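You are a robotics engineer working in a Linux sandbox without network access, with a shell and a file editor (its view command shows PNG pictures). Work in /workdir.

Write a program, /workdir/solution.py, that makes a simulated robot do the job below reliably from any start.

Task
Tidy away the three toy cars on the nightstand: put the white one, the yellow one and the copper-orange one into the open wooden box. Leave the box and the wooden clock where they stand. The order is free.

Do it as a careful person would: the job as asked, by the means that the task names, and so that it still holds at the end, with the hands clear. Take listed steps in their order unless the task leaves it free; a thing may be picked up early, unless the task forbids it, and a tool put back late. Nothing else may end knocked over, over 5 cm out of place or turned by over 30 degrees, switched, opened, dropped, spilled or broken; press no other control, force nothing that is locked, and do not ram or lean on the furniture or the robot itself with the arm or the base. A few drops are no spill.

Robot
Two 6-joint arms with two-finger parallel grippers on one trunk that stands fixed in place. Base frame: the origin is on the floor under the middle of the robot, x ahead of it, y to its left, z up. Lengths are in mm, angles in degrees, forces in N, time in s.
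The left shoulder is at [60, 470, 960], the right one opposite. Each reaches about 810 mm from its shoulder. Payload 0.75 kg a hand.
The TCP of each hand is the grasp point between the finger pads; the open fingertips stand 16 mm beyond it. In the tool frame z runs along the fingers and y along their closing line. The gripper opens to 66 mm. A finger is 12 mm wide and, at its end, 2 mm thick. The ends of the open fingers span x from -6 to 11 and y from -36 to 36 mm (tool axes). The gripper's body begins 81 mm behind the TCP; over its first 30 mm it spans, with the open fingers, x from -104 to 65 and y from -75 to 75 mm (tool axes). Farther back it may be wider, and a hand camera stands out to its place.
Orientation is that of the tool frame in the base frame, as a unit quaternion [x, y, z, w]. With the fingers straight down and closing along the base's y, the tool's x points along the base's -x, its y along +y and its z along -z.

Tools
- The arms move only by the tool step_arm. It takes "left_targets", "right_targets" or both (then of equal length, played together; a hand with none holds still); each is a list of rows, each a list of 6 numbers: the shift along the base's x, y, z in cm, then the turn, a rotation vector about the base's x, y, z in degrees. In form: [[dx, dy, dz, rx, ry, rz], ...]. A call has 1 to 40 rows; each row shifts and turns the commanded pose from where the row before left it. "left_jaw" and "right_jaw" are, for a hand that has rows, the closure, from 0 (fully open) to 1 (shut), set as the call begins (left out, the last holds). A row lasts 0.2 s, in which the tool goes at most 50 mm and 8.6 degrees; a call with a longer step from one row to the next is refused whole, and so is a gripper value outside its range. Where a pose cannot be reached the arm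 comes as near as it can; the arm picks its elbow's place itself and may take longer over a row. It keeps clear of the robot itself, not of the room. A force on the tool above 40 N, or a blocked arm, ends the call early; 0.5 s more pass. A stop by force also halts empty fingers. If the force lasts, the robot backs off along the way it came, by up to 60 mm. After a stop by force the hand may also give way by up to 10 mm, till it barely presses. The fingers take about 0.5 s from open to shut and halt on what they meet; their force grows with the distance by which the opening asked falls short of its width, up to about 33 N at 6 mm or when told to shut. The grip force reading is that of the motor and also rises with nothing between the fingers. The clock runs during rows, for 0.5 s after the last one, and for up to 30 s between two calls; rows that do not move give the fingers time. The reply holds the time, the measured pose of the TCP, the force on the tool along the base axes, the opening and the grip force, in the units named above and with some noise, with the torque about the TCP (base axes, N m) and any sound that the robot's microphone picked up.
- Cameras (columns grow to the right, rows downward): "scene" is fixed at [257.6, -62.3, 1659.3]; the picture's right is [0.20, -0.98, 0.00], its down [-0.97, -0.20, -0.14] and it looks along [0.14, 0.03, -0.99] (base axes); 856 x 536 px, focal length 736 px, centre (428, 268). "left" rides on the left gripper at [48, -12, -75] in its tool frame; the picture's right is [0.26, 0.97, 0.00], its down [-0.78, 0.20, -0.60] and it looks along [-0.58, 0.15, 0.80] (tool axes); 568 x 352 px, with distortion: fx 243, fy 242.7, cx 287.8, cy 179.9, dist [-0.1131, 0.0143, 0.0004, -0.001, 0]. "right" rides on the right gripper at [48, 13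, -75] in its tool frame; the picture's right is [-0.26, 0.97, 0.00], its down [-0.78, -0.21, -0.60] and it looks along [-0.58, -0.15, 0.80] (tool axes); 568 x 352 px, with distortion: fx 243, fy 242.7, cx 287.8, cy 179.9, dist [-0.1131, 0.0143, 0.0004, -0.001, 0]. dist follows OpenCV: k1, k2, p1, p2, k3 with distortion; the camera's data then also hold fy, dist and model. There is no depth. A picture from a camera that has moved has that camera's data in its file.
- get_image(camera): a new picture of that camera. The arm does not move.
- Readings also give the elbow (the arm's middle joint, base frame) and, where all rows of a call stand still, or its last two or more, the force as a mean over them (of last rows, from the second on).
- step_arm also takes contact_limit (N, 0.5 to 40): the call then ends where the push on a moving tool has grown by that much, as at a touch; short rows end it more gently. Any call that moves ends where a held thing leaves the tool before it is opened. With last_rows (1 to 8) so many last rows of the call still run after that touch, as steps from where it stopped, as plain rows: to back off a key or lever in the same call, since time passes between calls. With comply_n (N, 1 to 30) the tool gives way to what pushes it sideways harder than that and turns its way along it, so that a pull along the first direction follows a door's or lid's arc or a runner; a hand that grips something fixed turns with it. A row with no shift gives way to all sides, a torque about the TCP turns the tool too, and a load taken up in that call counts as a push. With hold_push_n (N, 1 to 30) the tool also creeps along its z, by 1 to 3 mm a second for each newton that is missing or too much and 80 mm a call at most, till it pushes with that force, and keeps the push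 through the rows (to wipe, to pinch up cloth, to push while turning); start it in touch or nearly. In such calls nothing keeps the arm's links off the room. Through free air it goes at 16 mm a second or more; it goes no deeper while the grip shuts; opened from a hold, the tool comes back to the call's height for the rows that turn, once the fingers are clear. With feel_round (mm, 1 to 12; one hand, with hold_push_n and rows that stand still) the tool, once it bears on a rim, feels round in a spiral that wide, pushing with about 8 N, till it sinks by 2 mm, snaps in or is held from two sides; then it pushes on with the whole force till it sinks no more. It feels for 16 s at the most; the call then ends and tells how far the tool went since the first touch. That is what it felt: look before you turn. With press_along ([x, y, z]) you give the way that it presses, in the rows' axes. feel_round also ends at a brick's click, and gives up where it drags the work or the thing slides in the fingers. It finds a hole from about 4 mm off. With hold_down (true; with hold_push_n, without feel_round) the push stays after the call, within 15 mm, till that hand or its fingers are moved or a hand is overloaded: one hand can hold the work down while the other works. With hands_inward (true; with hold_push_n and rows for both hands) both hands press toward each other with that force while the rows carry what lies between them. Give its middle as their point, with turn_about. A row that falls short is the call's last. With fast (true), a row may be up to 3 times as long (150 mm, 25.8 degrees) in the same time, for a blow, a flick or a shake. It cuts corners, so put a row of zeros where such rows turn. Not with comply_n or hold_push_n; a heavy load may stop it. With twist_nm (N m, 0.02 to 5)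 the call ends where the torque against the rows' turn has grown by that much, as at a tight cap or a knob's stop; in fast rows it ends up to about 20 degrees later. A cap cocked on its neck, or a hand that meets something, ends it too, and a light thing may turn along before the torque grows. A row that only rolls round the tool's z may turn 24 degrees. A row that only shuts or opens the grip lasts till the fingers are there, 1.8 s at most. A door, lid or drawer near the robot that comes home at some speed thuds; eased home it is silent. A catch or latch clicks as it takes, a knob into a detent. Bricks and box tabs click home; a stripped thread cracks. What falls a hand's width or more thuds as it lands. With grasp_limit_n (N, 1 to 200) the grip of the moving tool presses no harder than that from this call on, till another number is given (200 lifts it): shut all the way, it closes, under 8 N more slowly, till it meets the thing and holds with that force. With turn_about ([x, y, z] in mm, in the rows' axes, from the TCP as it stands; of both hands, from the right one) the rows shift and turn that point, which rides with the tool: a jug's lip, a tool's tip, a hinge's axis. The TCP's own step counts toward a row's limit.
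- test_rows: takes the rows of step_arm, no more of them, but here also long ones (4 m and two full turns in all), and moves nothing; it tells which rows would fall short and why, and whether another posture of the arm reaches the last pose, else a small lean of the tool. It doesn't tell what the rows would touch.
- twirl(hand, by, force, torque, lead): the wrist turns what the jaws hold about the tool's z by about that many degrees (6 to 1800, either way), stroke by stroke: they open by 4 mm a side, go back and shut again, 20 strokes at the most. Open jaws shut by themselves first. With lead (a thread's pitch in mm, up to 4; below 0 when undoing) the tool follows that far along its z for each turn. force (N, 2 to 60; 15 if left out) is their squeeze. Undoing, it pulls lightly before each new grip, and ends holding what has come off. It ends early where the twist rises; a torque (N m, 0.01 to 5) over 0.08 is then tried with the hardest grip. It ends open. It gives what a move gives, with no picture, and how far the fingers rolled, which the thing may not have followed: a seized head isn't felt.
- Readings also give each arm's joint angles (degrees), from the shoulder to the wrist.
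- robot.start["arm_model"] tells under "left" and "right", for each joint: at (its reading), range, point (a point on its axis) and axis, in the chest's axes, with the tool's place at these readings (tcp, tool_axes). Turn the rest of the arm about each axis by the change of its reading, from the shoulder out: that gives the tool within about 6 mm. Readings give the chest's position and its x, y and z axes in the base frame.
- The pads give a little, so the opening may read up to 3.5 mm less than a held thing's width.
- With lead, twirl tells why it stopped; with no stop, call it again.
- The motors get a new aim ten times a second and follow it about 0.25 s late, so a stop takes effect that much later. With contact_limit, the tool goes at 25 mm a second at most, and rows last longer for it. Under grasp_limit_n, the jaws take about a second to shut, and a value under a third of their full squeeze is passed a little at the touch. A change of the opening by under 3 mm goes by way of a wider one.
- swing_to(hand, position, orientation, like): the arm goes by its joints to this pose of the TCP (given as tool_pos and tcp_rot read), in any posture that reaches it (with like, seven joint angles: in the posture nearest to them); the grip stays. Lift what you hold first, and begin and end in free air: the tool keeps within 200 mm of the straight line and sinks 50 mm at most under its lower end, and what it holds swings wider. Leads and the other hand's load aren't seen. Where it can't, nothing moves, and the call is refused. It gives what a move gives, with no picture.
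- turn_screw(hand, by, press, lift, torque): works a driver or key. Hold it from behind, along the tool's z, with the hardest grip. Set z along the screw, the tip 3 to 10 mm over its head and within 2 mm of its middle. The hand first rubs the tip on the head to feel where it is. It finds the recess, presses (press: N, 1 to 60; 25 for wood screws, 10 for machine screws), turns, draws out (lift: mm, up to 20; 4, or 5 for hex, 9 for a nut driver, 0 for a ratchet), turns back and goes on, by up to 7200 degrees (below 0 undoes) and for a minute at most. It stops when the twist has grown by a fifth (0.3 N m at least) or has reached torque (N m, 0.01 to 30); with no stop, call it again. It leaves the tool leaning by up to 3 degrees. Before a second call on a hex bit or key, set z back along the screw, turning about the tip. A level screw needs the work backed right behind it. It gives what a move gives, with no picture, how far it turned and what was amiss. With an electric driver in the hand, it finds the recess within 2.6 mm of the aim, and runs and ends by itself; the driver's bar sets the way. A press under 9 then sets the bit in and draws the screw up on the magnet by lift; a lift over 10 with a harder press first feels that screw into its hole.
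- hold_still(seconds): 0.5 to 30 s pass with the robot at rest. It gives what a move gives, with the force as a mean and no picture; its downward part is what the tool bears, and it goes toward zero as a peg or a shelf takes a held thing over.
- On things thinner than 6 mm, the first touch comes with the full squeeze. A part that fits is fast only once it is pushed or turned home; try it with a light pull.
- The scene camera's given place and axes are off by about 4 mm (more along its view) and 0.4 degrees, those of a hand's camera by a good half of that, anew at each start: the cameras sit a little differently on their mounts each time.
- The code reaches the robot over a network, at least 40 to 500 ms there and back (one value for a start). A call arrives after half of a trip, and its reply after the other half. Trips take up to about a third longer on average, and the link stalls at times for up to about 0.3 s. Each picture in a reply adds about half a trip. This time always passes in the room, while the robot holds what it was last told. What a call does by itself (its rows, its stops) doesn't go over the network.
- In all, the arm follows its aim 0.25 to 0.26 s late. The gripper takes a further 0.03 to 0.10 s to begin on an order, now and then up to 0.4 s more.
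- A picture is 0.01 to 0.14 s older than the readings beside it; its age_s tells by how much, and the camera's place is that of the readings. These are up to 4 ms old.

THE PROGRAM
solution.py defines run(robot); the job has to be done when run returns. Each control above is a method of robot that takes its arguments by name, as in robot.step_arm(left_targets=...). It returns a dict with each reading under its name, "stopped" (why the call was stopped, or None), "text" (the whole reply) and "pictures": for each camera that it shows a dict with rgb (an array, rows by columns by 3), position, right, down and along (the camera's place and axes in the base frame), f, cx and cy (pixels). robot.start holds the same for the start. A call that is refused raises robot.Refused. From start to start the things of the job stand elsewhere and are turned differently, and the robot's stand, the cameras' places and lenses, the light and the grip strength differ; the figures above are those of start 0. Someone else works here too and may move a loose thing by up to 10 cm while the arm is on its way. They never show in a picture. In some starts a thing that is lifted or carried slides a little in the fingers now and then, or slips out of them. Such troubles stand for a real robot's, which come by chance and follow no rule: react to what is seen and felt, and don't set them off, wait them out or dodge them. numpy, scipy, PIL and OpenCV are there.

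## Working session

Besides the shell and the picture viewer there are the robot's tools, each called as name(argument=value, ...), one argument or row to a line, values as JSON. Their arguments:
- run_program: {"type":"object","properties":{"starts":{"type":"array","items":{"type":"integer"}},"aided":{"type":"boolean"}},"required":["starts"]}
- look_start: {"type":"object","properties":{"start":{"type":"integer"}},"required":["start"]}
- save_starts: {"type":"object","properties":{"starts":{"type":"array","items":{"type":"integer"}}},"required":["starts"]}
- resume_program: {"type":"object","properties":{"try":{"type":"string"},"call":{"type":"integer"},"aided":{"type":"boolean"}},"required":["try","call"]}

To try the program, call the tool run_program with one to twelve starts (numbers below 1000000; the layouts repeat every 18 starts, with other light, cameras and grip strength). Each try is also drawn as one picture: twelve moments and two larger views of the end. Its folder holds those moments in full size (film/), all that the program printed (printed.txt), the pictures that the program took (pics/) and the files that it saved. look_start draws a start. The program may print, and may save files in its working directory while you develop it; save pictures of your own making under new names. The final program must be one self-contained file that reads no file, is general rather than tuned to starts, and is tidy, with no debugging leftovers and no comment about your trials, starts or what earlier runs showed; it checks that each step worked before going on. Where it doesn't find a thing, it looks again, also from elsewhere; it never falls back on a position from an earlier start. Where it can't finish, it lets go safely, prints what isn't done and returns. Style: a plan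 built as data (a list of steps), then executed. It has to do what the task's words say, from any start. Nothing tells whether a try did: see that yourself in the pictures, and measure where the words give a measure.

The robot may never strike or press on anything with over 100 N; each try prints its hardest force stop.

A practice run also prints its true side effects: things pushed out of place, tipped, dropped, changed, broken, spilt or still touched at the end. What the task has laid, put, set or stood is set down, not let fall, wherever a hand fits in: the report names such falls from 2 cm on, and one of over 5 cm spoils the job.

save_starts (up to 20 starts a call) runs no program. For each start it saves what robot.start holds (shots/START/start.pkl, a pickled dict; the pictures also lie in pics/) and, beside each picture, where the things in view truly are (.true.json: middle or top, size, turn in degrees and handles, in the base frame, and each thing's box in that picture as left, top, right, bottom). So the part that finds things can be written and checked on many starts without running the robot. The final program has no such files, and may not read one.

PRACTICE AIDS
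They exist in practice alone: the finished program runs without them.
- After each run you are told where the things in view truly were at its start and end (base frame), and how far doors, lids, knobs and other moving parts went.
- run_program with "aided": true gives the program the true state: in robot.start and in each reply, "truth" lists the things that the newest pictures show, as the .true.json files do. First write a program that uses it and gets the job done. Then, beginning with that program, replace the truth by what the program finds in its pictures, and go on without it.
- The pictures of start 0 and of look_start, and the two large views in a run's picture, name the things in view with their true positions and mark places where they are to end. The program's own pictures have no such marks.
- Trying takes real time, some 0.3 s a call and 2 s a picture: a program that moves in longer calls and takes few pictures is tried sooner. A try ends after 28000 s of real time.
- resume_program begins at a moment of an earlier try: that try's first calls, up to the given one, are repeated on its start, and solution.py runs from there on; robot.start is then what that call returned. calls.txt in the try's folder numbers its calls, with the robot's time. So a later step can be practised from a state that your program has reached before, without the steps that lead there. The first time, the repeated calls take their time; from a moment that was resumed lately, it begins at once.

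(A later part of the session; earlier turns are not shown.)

run_program(
  starts=[400,401,402,403,404,405,406,407,408,409,410,411],
  aided=true,
)

```text
start 400: the program ran to its end; ended at 452 s after 237 calls; force stops 0; side effects: none; picture: runs/032_start400/film.png
truly, at the start (base frame, mm): toy car middle [314.0, -33.0, 703.0], turned 154.0 degrees; wooden box middle [497.0, -205.0, 724.0], turned 81.0 degrees; toy car middle [492.0, 70.0, 703.0], turned -175.0 degrees; toy car middle [361.0, -384.0, 703.0], turned -79.0 degrees; cage pendant middle [470.0, -130.0, 1248.0], turned -90.0 degrees; wooden clock middle [616.0, -401.0, 791.0], turned -90.0 degrees; front wheel middle [365.0, -405.0, 697.0], turned to 0.0 degrees (shut 0.0, open 360.0); rear wheel middle [357.0, -363.0, 697.0], turned to 0.0 degrees (shut 0.0, open 360.0); front wheel middle [295.0, -24.0, 697.0], turned to 0.0 degrees (shut 0.0, open 360.0); rear wheel middle [333.0, -42.0, 697.0], turned to 0.0 degrees (shut 0.0, open 360.0); front wheel middle [471.0, 68.0, 697.0], turned to -0.0 degrees (shut 0.0, open 360.0); rear wheel middle [513.0, 72.0, 697.0], turned to -0.0 degrees (shut 0.0, open 360.0)
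truly, at the end (base frame, mm): toy car middle [509.0, -198.0, 711.0], turned -99.0 degrees; wooden box middle [497.0, -205.0, 724.0], turned 81.0 degrees; toy car middle [555.0, -210.0, 711.0], turned -98.0 degrees; toy car middle [445.0, -194.0, 711.0], turned -91.0 degrees; wooden clock middle [616.0, -401.0, 791.0], turned -90.0 degrees; front wheel middle [445.0, -215.0, 705.0], turned to -5.3 degrees (shut 0.0, open 360.0); front wheel middle [506.0, -219.0, 705.0], turned to 75.1 degrees (shut 0.0, open 360.0)
truly, parts that move: front wheel turns from 0 (shut) to 360 (open) degrees: 0 at the start, 0 to 0 on the way, 0 at the end; rear wheel turns from 0 (shut) to 360 (open) degrees: 0 at the start, 0 to 0 on the way, 0 at the end; front wheel turns from 0 (shut) to 360 (open) degrees: 0 at the start, 0 to 0 on the way, 0 at the end; rear wheel turns from 0 (shut) to 360 (open) degrees: 0 at the start, 0 to 0 on the way, 0 at the end; front wheel turns from 0 (shut) to 360 (open) degrees: -0 at the start, -0 to -0 on the way, -0 at the end; rear wheel turns from 0 (shut) to 360 (open) degrees: -0 at the start, -0 to -0 on the way, -0 at the end; front wheel turns from 0 (shut) to 360 (open) degrees: 0 at the start, -5.3 to 0 on the way, -5.3 at the end; rear wheel turns from 0 (shut) to 360 (open) degrees: 0 at the start, -5.3 to 0 on the way, -5.3 at the end
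All three cars are set down in the box.

start 401: the program ran to its end; ended at 403 s after 210 calls; force stops 0; side effects: none; picture: runs/032_start401/film.png
truly, at the start (base frame, mm): toy car middle [300.0, 39.0, 703.0], turned -136.0 degrees; wooden box middle [414.0, -141.0, 724.0], turned 95.0 degrees; toy car middle [466.0, 46.0, 703.0], turned -56.0 degrees; toy car middle [437.0, -394.0, 703.0], turned 36.0 degrees; wooden clock middle [616.0, -327.0, 791.0], turned -90.0 degrees; front wheel middle [454.0, -382.0, 697.0], turned to 0.0 degrees (shut 0.0, open 360.0); rear wheel middle [420.0, -406.0, 697.0], turned to 0.0 degrees (shut 0.0, open 360.0); rear wheel middle [315.0, 54.0, 697.0], turned to 0.0 degrees (shut 0.0, open 360.0); front wheel middle [285.0, 24.0, 697.0], turned to 0.0 degrees (shut 0.0, open 360.0); rear wheel middle [454.0, 63.0, 697.0], turned to -0.0 degrees (shut 0.0, open 360.0); front wheel middle [478.0, 29.0, 697.0], turned to -0.0 degrees (shut 0.0, open 360.0); cage pendant middle [470.0, -130.0, 1248.0], turned -90.0 degrees; top nightstand drawer middle [417.0, -179.0, 523.0], slid to -0.0 (shut 0.0, open 250.0)
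truly, at the end (base frame, mm): toy car middle [478.0, -154.0, 711.0], turned -179.0 degrees; wooden box middle [414.0, -141.0, 724.0], turned 95.0 degrees; toy car middle [412.0, -122.0, 711.0], turned 84.0 degrees; toy car middle [373.0, -151.0, 711.0], turned 121.0 degrees; wooden clock middle [616.0, -327.0, 791.0], turned -90.0 degrees; rear wheel middle [384.0, -169.0, 705.0], turned to -46.6 degrees (shut 0.0, open 360.0); front wheel middle [362.0, -133.0, 705.0], turned to -36.6 degrees (shut 0.0, open 360.0); rear wheel middle [410.0, -143.0, 705.0], turned to 4.4 degrees (shut 0.0, open 360.0); front wheel middle [457.0, -155.0, 705.0], turned to 53.6 degrees (shut 0.0, open 360.0)
truly, parts that move: front wheel turns from 0 (shut) to 360 (open) degrees: 0 at the start, 0 to 0 on the way, 0 at the end; rear wheel turns from 0 (shut) to 360 (open) degrees: 0 at the start, 0 to 0 on the way, 0 at the end; rear wheel turns from 0 (shut) to 360 (open) degrees: 0 at the start, 0 to 0 on the way, -0 at the end; front wheel turns from 0 (shut) to 360 (open) degrees: 0 at the start, 0 to 0 on the way, -0 at the end; rear wheel turns from 0 (shut) to 360 (open) degrees: -0 at the start, -0 to -0 on the way, -0 at the end; front wheel turns from 0 (shut) to 360 (open) degrees: -0 at the start, -0 to -0 on the way, -0 at the end; top nightstand drawer slides from 0 (shut) to 250 (open) mm: -0 at the start, -0 to -0 on the way, -0 at the end; middle nightstand drawer slides from 0 (shut) to 250 (open) mm: 0 at the start, 0 to 0 on the way, 0 at the end
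All three cars are set down in the box.

start 402: the program ran to its end; ended at 421 s after 193 calls; force stops 0; side effects: none; picture: runs/032_start402/film.png
truly, at the start (base frame, mm): toy car middle [393.0, 9.0, 703.0], turned 48.0 degrees; wooden box middle [418.0, -136.0, 724.0], turned 104.0 degrees; toy car middle [516.0, 77.0, 703.0], turned -18.0 degrees; toy car middle [574.0, -287.0, 703.0], turned 99.0 degrees; cage pendant middle [520.0, -130.0, 1248.0], turned -90.0 degrees; rear wheel middle [379.0, -7.0, 697.0], turned to 0.0 degrees (shut 0.0, open 360.0); front wheel middle [407.0, 24.0, 697.0], turned to 0.0 degrees (shut 0.0, open 360.0); rear wheel middle [496.0, 83.0, 697.0], turned to -0.0 degrees (shut 0.0, open 360.0); front wheel middle [536.0, 71.0, 697.0], turned to -0.0 degrees (shut 0.0, open 360.0)
truly, at the end (base frame, mm): toy car middle [410.0, -136.0, 711.0], turned -66.0 degrees; wooden box middle [418.0, -136.0, 724.0], turned 104.0 degrees; toy car middle [474.0, -116.0, 711.0], turned -10.0 degrees; toy car middle [360.0, -166.0, 711.0], turned 74.0 degrees; rear wheel middle [354.0, -186.0, 705.0], turned to -69.4 degrees (shut 0.0, open 360.0); front wheel middle [365.0, -146.0, 705.0], turned to -9.4 degrees (shut 0.0, open 360.0); front wheel middle [418.0, -155.0, 705.0], turned to 30.6 degrees (shut 0.0, open 360.0); wooden clock middle [666.0, -312.0, 791.0], turned -90.0 degrees
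truly, parts that move: rear wheel turns from 0 (shut) to 360 (open) degrees: 0 at the start, 0 to 0 on the way, 0 at the end; front wheel turns from 0 (shut) to 360 (open) degrees: 0 at the start, 0 to 0 on the way, 0 at the end; rear wheel turns from 0 (shut) to 360 (open) degrees: -0 at the start, -0 to -0 on the way, -0 at the end; front wheel turns from 0 (shut) to 360 (open) degrees: -0 at the start, -0 to -0 on the way, -0 at the end; rear wheel turns from 0 (shut) to 360 (open) degrees: 0 at the start, -69.4 to 0 on the way, -69.4 at the end; front wheel turns from 0 (shut) to 360 (open) degrees: 0 at the start, 0 to 7.3 on the way, 7.3 at the end; top nightstand drawer slides from 0 (shut) to 250 (open) mm: -0 at the start, -0 to -0 on the way, -0 at the end; front wheel turns from 0 (shut) to 360 (open) degrees: 0 at the start, 0 to 0 on the way, 0 at the end
All three cars are set down in the box.

start 403: the program ran to its end; ended at 31 s after 12 calls; force stops 0; side effects: none; picture: runs/032_start403/film.png
truly, at the start (base frame, mm): toy car middle [354.0, -84.0, 703.0], turned 108.0 degrees; wooden box middle [514.0, -128.0, 724.0], turned -16.0 degrees; toy car middle [518.0, 57.0, 703.0], turned -61.0 degrees; toy car middle [521.0, -307.0, 703.0], turned -161.0 degrees; wooden clock middle [616.0, -340.0, 791.0], turned -90.0 degrees; front wheel middle [501.0, -314.0, 697.0], turned to 0.0 degrees (shut 0.0, open 360.0); rear wheel middle [541.0, -300.0, 697.0], turned to 0.0 degrees (shut 0.0, open 360.0); front wheel middle [347.0, -64.0, 697.0], turned to 0.0 degrees (shut 0.0, open 360.0); cage pendant middle [470.0, -130.0, 1248.0], turned -90.0 degrees; rear wheel middle [508.0, 75.0, 697.0], turned to -0.0 degrees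 (shut 0.0, open 360.0); rear wheel middle [361.0, -104.0, 697.0], turned to 0.0 degrees (shut 0.0, open 360.0); front wheel middle [528.0, 39.0, 697.0], turned to -0.0 degrees (shut 0.0, open 360.0)
truly, at the end (base frame, mm): toy car middle [354.0, -84.0, 703.0], turned 108.0 degrees; wooden box middle [514.0, -128.0, 724.0], turned -16.0 degrees; toy car middle [518.0, 57.0, 703.0], turned -61.0 degrees; toy car middle [521.0, -307.0, 703.0], turned -161.0 degrees; front wheel middle [501.0, -314.0, 697.0], turned to 0.0 degrees (shut 0.0, open 360.0); wooden clock middle [616.0, -340.0, 791.0], turned -90.0 degrees; rear wheel middle [541.0, -300.0, 697.0], turned to 0.0 degrees (shut 0.0, open 360.0); cage pendant middle [470.0, -130.0, 1248.0], turned -90.0 degrees
truly, parts that move: front wheel turns from 0 (shut) to 360 (open) degrees: 0 at the start, 0 to 0 on the way, 0 at the end; rear wheel turns from 0 (shut) to 360 (open) degrees: 0 at the start, 0 to 0 on the way, 0 at the end; front wheel turns from 0 (shut) to 360 (open) degrees: 0 at the start, 0 to 0 on the way, 0 at the end; rear wheel turns from 0 (shut) to 360 (open) degrees: -0 at the start, -0 to -0 on the way, -0 at the end; rear wheel turns from 0 (shut) to 360 (open) degrees: 0 at the start, 0 to 0 on the way, 0 at the end; front wheel turns from 0 (shut) to 360 (open) degrees: -0 at the start, -0 to -0 on the way, -0 at the end; front wheel turns from 0 (shut) to 360 (open) degrees: 0 at the start, 0 to 0 on the way, 0 at the end; rear wheel turns from 0 (shut) to 360 (open) degrees: 0 at the start, 0 to 0 on the way, 0 at the end
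Trouble: the nightstand is not to be seen
Trouble: the nightstand is not to be seen
Trouble: the nightstand is not to be seen
Trouble: the nightstand is not to be seen
Trouble: the nightstand is not to be seen
Trouble: the nightstand is not to be seen
Not done: the white car is not seen in the box.
Not done: the yellow car is not seen in the box.
Not done: the copper car is not seen in the box.

start 404: the program ran to its end; ended at 991 s after 500 calls; force stops 0; side effects: none; picture: runs/032_start404/film.png
truly, at the start (base frame, mm): toy car middle [319.0, 64.0, 703.0], turned 165.0 degrees; wooden box middle [432.0, -162.0, 724.0], turned 116.0 degrees; toy car middle [561.0, 46.0, 703.0], turned -166.0 degrees; toy car middle [478.0, -415.0, 703.0], turned -37.0 degrees; cage pendant middle [470.0, -130.0, 1248.0], turned -90.0 degrees; rear wheel middle [339.0, 58.0, 697.0], turned to 0.0 degrees (shut 0.0, open 360.0); front wheel middle [299.0, 70.0, 697.0], turned to 0.0 degrees (shut 0.0, open 360.0); front wheel middle [541.0, 41.0, 697.0], turned to -0.0 degrees (shut 0.0, open 360.0); rear wheel middle [581.0, 51.0, 697.0], turned to -0.0 degrees (shut 0.0, open 360.0)
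truly, at the end (base frame, mm): toy car middle [433.0, -156.0, 711.0], turned -84.0 degrees; wooden box middle [432.0, -162.0, 724.0], turned 116.0 degrees; toy car middle [494.0, -160.0, 711.0], turned -6.0 degrees; toy car middle [388.0, -197.0, 711.0], turned 119.0 degrees; cage pendant middle [470.0, -130.0, 1248.0], turned -90.0 degrees; rear wheel middle [398.0, -216.0, 705.0], turned to -22.8 degrees (shut 0.0, open 360.0); wooden clock middle [616.0, -323.0, 791.0], turned -90.0 degrees; front wheel middle [377.0, -179.0, 705.0], turned to 16.9 degrees (shut 0.0, open 360.0)
truly, parts that move: rear wheel turns from 0 (shut) to 360 (open) degrees: 0 at the start, 0 to 0 on the way, 0 at the end; front wheel turns from 0 (shut) to 360 (open) degrees: 0 at the start, 0 to 0 on the way, 0 at the end; front wheel turns from 0 (shut) to 360 (open) degrees: -0 at the start, -0.1 to -0 on the way, -0.1 at the end; rear wheel turns from 0 (shut) to 360 (open) degrees: -0 at the start, -0.1 to -0 on the way, -0.1 at the end; front wheel turns from 0 (shut) to 360 (open) degrees: 0 at the start, 0 to 17 on the way, 16.9 at the end; rear wheel turns from 0 (shut) to 360 (open) degrees: 0 at the start, -22.8 to 0 on the way, -22.8 at the end; rear wheel turns from 0 (shut) to 360 (open) degrees: 0 at the start, 0 to 0 on the way, 0 at the end; front wheel turns from 0 (shut) to 360 (open) degrees: 0 at the start, 0 to 0 on the way, 0 at the end
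Trouble: the white car may have been moved
Trouble: the white car slipped out of the fingers
Trouble: the white car is not where it should be
Trouble: the copper car slipped out of the fingers
Trouble: the copper car slipped out of the fingers
Trouble: the copper car slipped out of the fingers
Trouble: the copper car slipped out of the fingers
All three cars are set down in the box.

start 405: the program ran to its end; ended at 483 s after 238 calls; force stops 0; side effects: none; picture: runs/032_start405/film.png
truly, at the start (base frame, mm): toy car middle [254.0, 357.0, 703.0], turned -141.0 degrees; wooden box middle [439.0, 202.0, 724.0], turned 101.0 degrees; toy car middle [412.0, 409.0, 703.0], turned -148.0 degrees; toy car middle [588.0, 70.0, 703.0], turned -152.0 degrees; cage pendant middle [459.0, 276.0, 1248.0], turned -45.0 degrees; front wheel middle [394.0, 398.0, 697.0], turned to -0.0 degrees (shut 0.0, open 360.0); rear wheel middle [429.0, 420.0, 697.0], turned to -0.0 degrees (shut 0.0, open 360.0); rear wheel middle [270.0, 370.0, 697.0], turned to 0.0 degrees (shut 0.0, open 360.0); front wheel middle [238.0, 344.0, 697.0], turned to 0.0 degrees (shut 0.0, open 360.0); front wheel middle [569.0, 60.0, 697.0], turned to 0.0 degrees (shut 0.0, open 360.0); rear wheel middle [606.0, 80.0, 697.0], turned to 0.0 degrees (shut 0.0, open 360.0)
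truly, at the end (base frame, mm): toy car middle [425.0, 167.0, 711.0], turned -8.0 degrees; wooden box middle [440.0, 201.0, 724.0], turned 101.0 degrees; toy car middle [392.0, 215.0, 711.0], turned -164.0 degrees; toy car middle [474.0, 224.0, 711.0], turned -145.0 degrees; cage pendant middle [459.0, 276.0, 1248.0], turned -45.0 degrees; star cushion middle [527.0, -683.0, 755.0]
truly, parts that move: front wheel turns from 0 (shut) to 360 (open) degrees: -0 at the start, -0 to -0 on the way, -0 at the end; rear wheel turns from 0 (shut) to 360 (open) degrees: -0 at the start, -0 to -0 on the way, -0 at the end; rear wheel turns from 0 (shut) to 360 (open) degrees: 0 at the start, 0 to 0 on the way, 0 at the end; front wheel turns from 0 (shut) to 360 (open) degrees: 0 at the start, 0 to 0 on the way, 0 at the end; front wheel turns from 0 (shut) to 360 (open) degrees: 0 at the start, 0 to 0 on the way, 0 at the end; rear wheel turns from 0 (shut) to 360 (open) degrees: 0 at the start, 0 to 0 on the way, 0 at the end; top nightstand drawer slides from 0 (shut) to 250 (open) mm: -0 at the start, -0 to -0 on the way, -0 at the end; middle nightstand drawer slides from 0 (shut) to 250 (open) mm: 0 at the start, 0 to 0 on the way, 0 at the end
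All three cars are set down in the box.

start 406: the program ran to its end; ended at 509 s after 235 calls; force stops 0; side effects: none; picture: runs/032_start406/film.png
truly, at the start (base frame, mm): toy car middle [329.0, 24.0, 703.0], turned -108.0 degrees; wooden box middle [344.0, -190.0, 724.0], turned 0.0 degrees; toy car middle [457.0, 41.0, 703.0], turned -38.0 degrees; toy car middle [479.0, -284.0, 703.0], turned 36.0 degrees; cage pendant middle [470.0, -130.0, 1248.0], turned -90.0 degrees; rear wheel middle [335.0, 44.0, 697.0], turned to 0.0 degrees (shut 0.0, open 360.0); front wheel middle [323.0, 4.0, 697.0], turned to 0.0 degrees (shut 0.0, open 360.0); rear wheel middle [440.0, 54.0, 697.0], turned to -0.0 degrees (shut 0.0, open 360.0); front wheel middle [474.0, 28.0, 697.0], turned to -0.0 degrees (shut 0.0, open 360.0)
truly, at the end (base frame, mm): toy car middle [364.0, -173.0, 711.0], turned 9.0 degrees; wooden box middle [361.0, -234.0, 724.0], turned 0.0 degrees; toy car middle [365.0, -287.0, 711.0], turned 177.0 degrees; toy car middle [367.0, -228.0, 711.0], turned 16.0 degrees; front wheel middle [344.0, -286.0, 705.0], turned to 4.7 degrees (shut 0.0, open 360.0); rear wheel middle [386.0, -288.0, 705.0], turned to 6.9 degrees (shut 0.0, open 360.0); wooden clock middle [570.0, -372.0, 791.0], turned -90.0 degrees; rear wheel middle [347.0, -233.0, 705.0], turned to 21.3 degrees (shut 0.0, open 360.0); front wheel middle [387.0, -222.0, 705.0], turned to 26.0 degrees (shut 0.0, open 360.0); rear wheel middle [343.0, -176.0, 705.0], turned to 5.7 degrees (shut 0.0, open 360.0); front wheel middle [385.0, -170.0, 705.0], turned to 42.4 degrees (shut 0.0, open 360.0)
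truly, parts that move: rear wheel turns from 0 (shut) to 360 (open) degrees: 0 at the start, 0 to 0 on the way, 0 at the end; front wheel turns from 0 (shut) to 360 (open) degrees: 0 at the start, 0 to 0 on the way, 0 at the end; rear wheel turns from 0 (shut) to 360 (open) degrees: -0 at the start, -0 to -0 on the way, -0 at the end; front wheel turns from 0 (shut) to 360 (open) degrees: -0 at the start, -0 to -0 on the way, -0 at the end; rear wheel turns from 0 (shut) to 360 (open) degrees: 0 at the start, 0 to 0 on the way, 0 at the end; rear wheel turns from 0 (shut) to 360 (open) degrees: 0 at the start, 0 to 0 on the way, 0 at the end; front wheel turns from 0 (shut) to 360 (open) degrees: 0 at the start, 0 to 0 on the way, 0 at the end; front wheel turns from 0 (shut) to 360 (open) degrees: 0 at the start, 0 to 0 on the way, 0 at the end
Trouble: the box has been moved
All three cars are set down in the box.

start 407: the program ran to its end; ended at 530 s after 245 calls; force stops 0; side effects: none; picture: runs/032_start407/film.png
truly, at the start (base frame, mm): toy car middle [304.0, 5.0, 703.0], turned -98.0 degrees; wooden box middle [402.0, -223.0, 724.0], turned 81.0 degrees; toy car middle [464.0, 31.0, 703.0], turned -124.0 degrees; toy car middle [472.0, -346.0, 703.0], turned 12.0 degrees; wooden clock middle [566.0, -372.0, 791.0], turned -90.0 degrees; cage pendant middle [472.0, -133.0, 1248.0], turned -88.0 degrees; rear wheel middle [451.0, -350.0, 697.0], turned to 0.0 degrees (shut 0.0, open 360.0); front wheel middle [492.0, -342.0, 697.0], turned to 0.0 degrees (shut 0.0, open 360.0); rear wheel middle [307.0, 26.0, 697.0], turned to 0.0 degrees (shut 0.0, open 360.0); front wheel middle [301.0, -16.0, 697.0], turned to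 0.0 degrees (shut 0.0, open 360.0); front wheel middle [452.0, 14.0, 697.0], turned to -0.0 degrees (shut 0.0, open 360.0); rear wheel middle [476.0, 48.0, 697.0], turned to -0.0 degrees (shut 0.0, open 360.0)
truly, at the end (base frame, mm): toy car middle [392.0, -196.0, 711.0], turned 92.0 degrees; wooden box middle [441.0, -203.0, 724.0], turned 81.0 degrees; toy car middle [447.0, -196.0, 711.0], turned 69.0 degrees; toy car middle [497.0, -199.0, 711.0], turned 83.0 degrees; wooden clock middle [566.0, -372.0, 791.0], turned -90.0 degrees; rear wheel middle [392.0, -217.0, 705.0], turned to 215.6 degrees (shut 0.0, open 360.0); rear wheel middle [439.0, -215.0, 705.0], turned to 520.4 degrees (shut 0.0, open 360.0); front wheel middle [391.0, -175.0, 705.0], turned to 153.0 degrees (shut 0.0, open 360.0); rear wheel middle [494.0, -220.0, 705.0], turned to -22.2 degrees (shut 0.0, open 360.0)
truly, parts that move: rear wheel turns from 0 (shut) to 360 (open) degrees: 0 at the start, 0 to 0 on the way, 0 at the end; front wheel turns from 0 (shut) to 360 (open) degrees: 0 at the start, 0 to 0 on the way, 0 at the end; rear wheel turns from 0 (shut) to 360 (open) degrees: 0 at the start, 0 to 0 on the way, 0 at the end; front wheel turns from 0 (shut) to 360 (open) degrees: 0 at the start, 0 to 0 on the way, 0 at the end; front wheel turns from 0 (shut) to 360 (open) degrees: -0 at the start, -0 to -0 on the way, -0 at the end; rear wheel turns from 0 (shut) to 360 (open) degrees: -0 at the start, -0 to -0 on the way, -0 at the end; rear wheel turns from 0 (shut) to 360 (open) degrees: 0 at the start, -22.2 to 0 on the way, -22.2 at the end; front wheel turns from 0 (shut) to 360 (open) degrees: 0 at the start, 0 to 153 on the way, 153 at the end
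Trouble: the box has been moved
Trouble: the copper car slipped out of the fingers
All three cars are set down in the box.

start 408: the program ran to its end; ended at 674 s after 352 calls; force stops 0; side effects: none; picture: runs/032_start408/film.png
truly, at the start (base frame, mm): toy car middle [390.0, 80.0, 703.0], turned -15.0 degrees; wooden box middle [455.0, -85.0, 724.0], turned 76.0 degrees; toy car middle [492.0, 51.0, 703.0], turned -154.0 degrees; toy car middle [464.0, -313.0, 703.0], turned 149.0 degrees; wooden clock middle [616.0, -324.0, 791.0], turned -90.0 degrees; front wheel middle [446.0, -302.0, 697.0], turned to 0.0 degrees (shut 0.0, open 360.0); rear wheel middle [482.0, -324.0, 697.0], turned to 0.0 degrees (shut 0.0, open 360.0); rear wheel middle [370.0, 85.0, 697.0], turned to 0.0 degrees (shut 0.0, open 360.0); cage pendant middle [470.0, -130.0, 1248.0], turned -90.0 degrees; front wheel middle [410.0, 74.0, 697.0], turned to 0.0 degrees (shut 0.0, open 360.0); front wheel middle [473.0, 42.0, 697.0], turned to -0.0 degrees (shut 0.0, open 360.0); rear wheel middle [511.0, 60.0, 697.0], turned to -0.0 degrees (shut 0.0, open 360.0); top nightstand drawer middle [417.0, -179.0, 523.0], slid to -0.0 (shut 0.0, open 250.0)
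truly, at the end (base frame, mm): toy car middle [449.0, -101.0, 711.0], turned -49.0 degrees; wooden box middle [453.0, -84.0, 724.0], turned 76.0 degrees; toy car middle [502.0, -70.0, 711.0], turned -5.0 degrees; toy car middle [419.0, -53.0, 711.0], turned 33.0 degrees; wooden clock middle [616.0, -324.0, 791.0], turned -90.0 degrees; cage pendant middle [470.0, -130.0, 1248.0], turned -90.0 degrees
truly, parts that move: front wheel turns from 0 (shut) to 360 (open) degrees: 0 at the start, 0 to 0 on the way, 0 at the end; rear wheel turns from 0 (shut) to 360 (open) degrees: 0 at the start, -15.9 to 0 on the way, -15.9 at the end; rear wheel turns from 0 (shut) to 360 (open) degrees: 0 at the start, 0 to 0 on the way, 0 at the end; front wheel turns from 0 (shut) to 360 (open) degrees: 0 at the start, 0 to 0 on the way, 0 at the end; front wheel turns from 0 (shut) to 360 (open) degrees: -0 at the start, -0 to -0 on the way, -0 at the end; rear wheel turns from 0 (shut) to 360 (open) degrees: -0 at the start, -0 to -0 on the way, -0 at the end; top nightstand drawer slides from 0 (shut) to 250 (open) mm: -0 at the start, -0 to -0 on the way, -0 at the end; middle nightstand drawer slides from 0 (shut) to 250 (open) mm: 0 at the start, 0 to 0 on the way, 0 at the end
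Trouble: the yellow car slid in the fingers
Trouble: the yellow car is not where it should be
All three cars are set down in the box.

start 409: the program ran to its end; ended at 986 s after 464 calls; force stops 0; side effects: none; picture: runs/032_start409/film.png
truly, at the start (base frame, mm): toy car middle [327.0, 43.0, 703.0], turned 123.0 degrees; wooden box middle [460.0, -86.0, 724.0], turned -94.0 degrees; toy car middle [432.0, 40.0, 703.0], turned -51.0 degrees; toy car middle [479.0, -428.0, 703.0], turned -105.0 degrees; wooden clock middle [616.0, -335.0, 791.0], turned -90.0 degrees; cage pendant middle [470.0, -130.0, 1248.0], turned -90.0 degrees; front wheel middle [315.0, 60.0, 697.0], turned to 0.0 degrees (shut 0.0, open 360.0); rear wheel middle [339.0, 25.0, 697.0], turned to 0.0 degrees (shut 0.0, open 360.0); rear wheel middle [419.0, 56.0, 697.0], turned to -0.0 degrees (shut 0.0, open 360.0); front wheel middle [445.0, 24.0, 697.0], turned to -0.0 degrees (shut 0.0, open 360.0); rear wheel middle [484.0, -408.0, 697.0], turned to 0.0 degrees (shut 0.0, open 360.0); front wheel middle [474.0, -448.0, 697.0], turned to 0.0 degrees (shut 0.0, open 360.0)
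truly, at the end (base frame, mm): toy car middle [460.0, -71.0, 711.0], turned 15.0 degrees; wooden box middle [460.0, -86.0, 724.0], turned -94.0 degrees; toy car middle [517.0, -110.0, 711.0], turned 137.0 degrees; toy car middle [422.0, -104.0, 711.0], turned 158.0 degrees; wooden clock middle [616.0, -335.0, 791.0], turned -90.0 degrees; cage pendant middle [470.0, -130.0, 1248.0], turned -90.0 degrees; rear wheel middle [442.0, -112.0, 705.0], turned to -84.8 degrees (shut 0.0, open 360.0); front wheel middle [403.0, -96.0, 705.0], turned to -20.2 degrees (shut 0.0, open 360.0)
truly, parts that move: front wheel turns from 0 (shut) to 360 (open) degrees: 0 at the start, 0 to 0 on the way, 0 at the end; rear wheel turns from 0 (shut) to 360 (open) degrees: 0 at the start, 0 to 0 on the way, 0 at the end; rear wheel turns from 0 (shut) to 360 (open) degrees: -0 at the start, -0 to -0 on the way, -0 at the end; front wheel turns from 0 (shut) to 360 (open) degrees: -0 at the start, -0 to -0 on the way, -0 at the end; rear wheel turns from 0 (shut) to 360 (open) degrees: 0 at the start, 0 to 0 on the way, 0 at the end; front wheel turns from 0 (shut) to 360 (open) degrees: 0 at the start, 0 to 0 on the way, 0 at the end; top nightstand drawer slides from 0 (shut) to 250 (open) mm: -0 at the start, -0 to -0 on the way, -0 at the end; front wheel turns from 0 (shut) to 360 (open) degrees: 0 at the start, 0 to 0 on the way, 0 at the end
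All three cars are set down in the box.

start 410: the program ran to its end; ended at 499 s after 234 calls; force stops 0; side effects: none; picture: runs/032_start410/film.png
truly, at the start (base frame, mm): toy car middle [486.0, -4.0, 703.0], turned 90.0 degrees; wooden box middle [333.0, -225.0, 724.0], turned -171.0 degrees; toy car middle [514.0, -141.0, 703.0], turned -36.0 degrees; toy car middle [482.0, -426.0, 703.0], turned 10.0 degrees; wooden clock middle [616.0, -405.0, 791.0], turned -90.0 degrees; rear wheel middle [461.0, -430.0, 697.0], turned to 0.0 degrees (shut 0.0, open 360.0); front wheel middle [503.0, -423.0, 697.0], turned to 0.0 degrees (shut 0.0, open 360.0); cage pendant middle [470.0, -130.0, 1248.0], turned -90.0 degrees; front wheel middle [531.0, -153.0, 697.0], turned to -0.0 degrees (shut 0.0, open 360.0); rear wheel middle [497.0, -129.0, 697.0], turned to -0.0 degrees (shut 0.0, open 360.0)
truly, at the end (base frame, mm): toy car middle [383.0, -212.0, 711.0], turned 162.0 degrees; wooden box middle [378.0, -154.0, 724.0], turned -173.0 degrees; toy car middle [382.0, -101.0, 711.0], turned -94.0 degrees; toy car middle [377.0, -160.0, 711.0], turned 14.0 degrees; wooden clock middle [616.0, -405.0, 791.0], turned -90.0 degrees; rear wheel middle [403.0, -218.0, 705.0], turned to -96.0 degrees (shut 0.0, open 360.0); front wheel middle [363.0, -205.0, 705.0], turned to 49.5 degrees (shut 0.0, open 360.0); rear wheel middle [357.0, -166.0, 705.0], turned to 0.4 degrees (shut 0.0, open 360.0); front wheel middle [398.0, -155.0, 705.0], turned to 67.2 degrees (shut 0.0, open 360.0); front wheel middle [380.0, -122.0, 705.0], turned to 6.6 degrees (shut 0.0, open 360.0); cage pendant middle [470.0, -130.0, 1248.0], turned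 -90.0 degrees
truly, parts that move: rear wheel turns from 0 (shut) to 360 (open) degrees: 0 at the start, 0 to 0 on the way, 0 at the end; front wheel turns from 0 (shut) to 360 (open) degrees: 0 at the start, 0 to 0 on the way, 0 at the end; front wheel turns from 0 (shut) to 360 (open) degrees: -0 at the start, -0 to -0 on the way, -0 at the end; rear wheel turns from 0 (shut) to 360 (open) degrees: -0 at the start, -0 to -0 on the way, -0 at the end; rear wheel turns from 0 (shut) to 360 (open) degrees: 0 at the start, 0 to 19.5 on the way, 0.4 at the end; front wheel turns from 0 (shut) to 360 (open) degrees: 0 at the start, 0 to 67.2 on the way, 67.2 at the end; top nightstand drawer slides from 0 (shut) to 250 (open) mm: -0 at the start, -0 to -0 on the way, -0 at the end; rear wheel turns from 0 (shut) to 360 (open) degrees: 0 at the start, 0 to 0 on the way, 0 at the end
Trouble: the box has been moved
All three cars are set down in the box.

start 411: the program ran to its end; ended at 520 s after 249 calls; force stops 0; side effects: none; picture: runs/032_start411/film.png
truly, at the start (base frame, mm): toy car middle [378.0, 67.0, 703.0], turned 30.0 degrees; wooden box middle [425.0, -86.0, 724.0], turned 112.0 degrees; toy car middle [541.0, 58.0, 703.0], turned -8.0 degrees; toy car middle [522.0, -266.0, 703.0], turned -172.0 degrees; wooden clock middle [616.0, -312.0, 791.0], turned -90.0 degrees; front wheel middle [501.0, -269.0, 697.0], turned to 0.0 degrees (shut 0.0, open 360.0); rear wheel middle [543.0, -263.0, 697.0], turned to 0.0 degrees (shut 0.0, open 360.0); rear wheel middle [360.0, 56.0, 697.0], turned to 0.0 degrees (shut 0.0, open 360.0); front wheel middle [396.0, 78.0, 697.0], turned to 0.0 degrees (shut 0.0, open 360.0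); cage pendant middle [470.0, -130.0, 1248.0], turned -90.0 degrees
truly, at the end (base frame, mm): toy car middle [454.0, -95.0, 711.0], turned -12.0 degrees; wooden box middle [425.0, -86.0, 724.0], turned 112.0 degrees; toy car middle [479.0, -48.0, 711.0], turned 18.0 degrees; toy car middle [391.0, -100.0, 711.0], turned 111.0 degrees; wooden clock middle [616.0, -312.0, 791.0], turned -90.0 degrees; cage pendant middle [470.0, -130.0, 1248.0], turned -90.0 degrees
truly, parts that move: front wheel turns from 0 (shut) to 360 (open) degrees: 0 at the start, 0 to 0 on the way, 0 at the end; rear wheel turns from 0 (shut) to 360 (open) degrees: 0 at the start, 0 to 0 on the way, 0 at the end; rear wheel turns from 0 (shut) to 360 (open) degrees: 0 at the start, 0 to 0 on the way, 0 at the end; front wheel turns from 0 (shut) to 360 (open) degrees: 0 at the start, 0 to 0 on the way, 0 at the end; top nightstand drawer slides from 0 (shut) to 250 (open) mm: -0 at the start, -0 to -0 on the way, -0 at the end; rear wheel turns from 0 (shut) to 360 (open) degrees: 669.1 at the start, 669.1 to 669.1 on the way, 669.1 at the end; front wheel turns from 0 (shut) to 360 (open) degrees: 672.9 at the start, 672.9 to 672.9 on the way, 672.9 at the end; middle nightstand drawer slides from 0 (shut) to 250 (open) mm: 0 at the start, 0 to 0 on the way, 0 at the end
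Trouble: the yellow car is not where it should be
All three cars are set down in the box.
```

```bash
cd /workdir/dev; grep -i room ../runs/032_start403/trace.txt | head -20; ls ../runs/032_start403/pics | head; wc -l ../parts/*.py; cat build.sh
```

```text
[  0    0s    0r] find_room
[  1    0s   11r]  room (463,-125,-0|-4) err(-7,5|86) stand (456,-167,691|-0) 0.17
[  5   16s   22r] find_room
[  6   16s   34r]  room (463,-125,-0|16) err(-7,5|-74) stand (451,-167,691|1) 0.19
[  7   16s   45r]  room (463,-125,-0|16) err(-7,5|-74) stand (452,-167,691|1) 0.19
[  8   16s   56r]  room (463,-125,-0|16) err(-7,5|-74) stand (452,-166,691|1) 0.19
[  9   16s   68r]  room (463,-126,-0|16) err(-7,4|-74) stand (451,-167,691|1) 0.19
[ 10   16s   82r]  room (463,-125,-0|16) err(-7,5|-74) stand (452,-166,691|1) 0.19
[ 11   16s   97r]  room (463,-125,-1|16) err(-7,5|-74) stand (451,-167,691|1) 0.19
[ 12   16s  109r]  room (463,-125,-0|16) err(-7,5|-74) stand (452,-167,691|1) 0.19
000_left.json
000_left.png
000_right.json
000_right.png
000_scene.json
000_scene.png
001_scene.json
001_scene.png
008_scene.json
008_scene.png
  158 ../parts/p1.py
  113 ../parts/p2.py
  140 ../parts/p3.py
  376 ../parts/p4.py
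  426 ../parts/p5.py
  710 ../parts/p6.py
 1923 total
#!/bin/bash
# build.sh [dev]: concatenate the parts; with "dev" the logging hook is appended
cd /workdir; python - "$@" <<'PY'
import glob,sys
s='\n\n\n'.join(open(f).read().strip('\n') for f in sorted(glob.glob('parts/p*.py')))+'\n'
for extra in sys.argv[1:]: s+=open('dev/'+('hook' if extra=='dev' else extra)+'.py').read()
open('solution.py','w').write(s); compile(s,'solution.py','exec'); print(len(s.splitlines()),'lines')
PY
```

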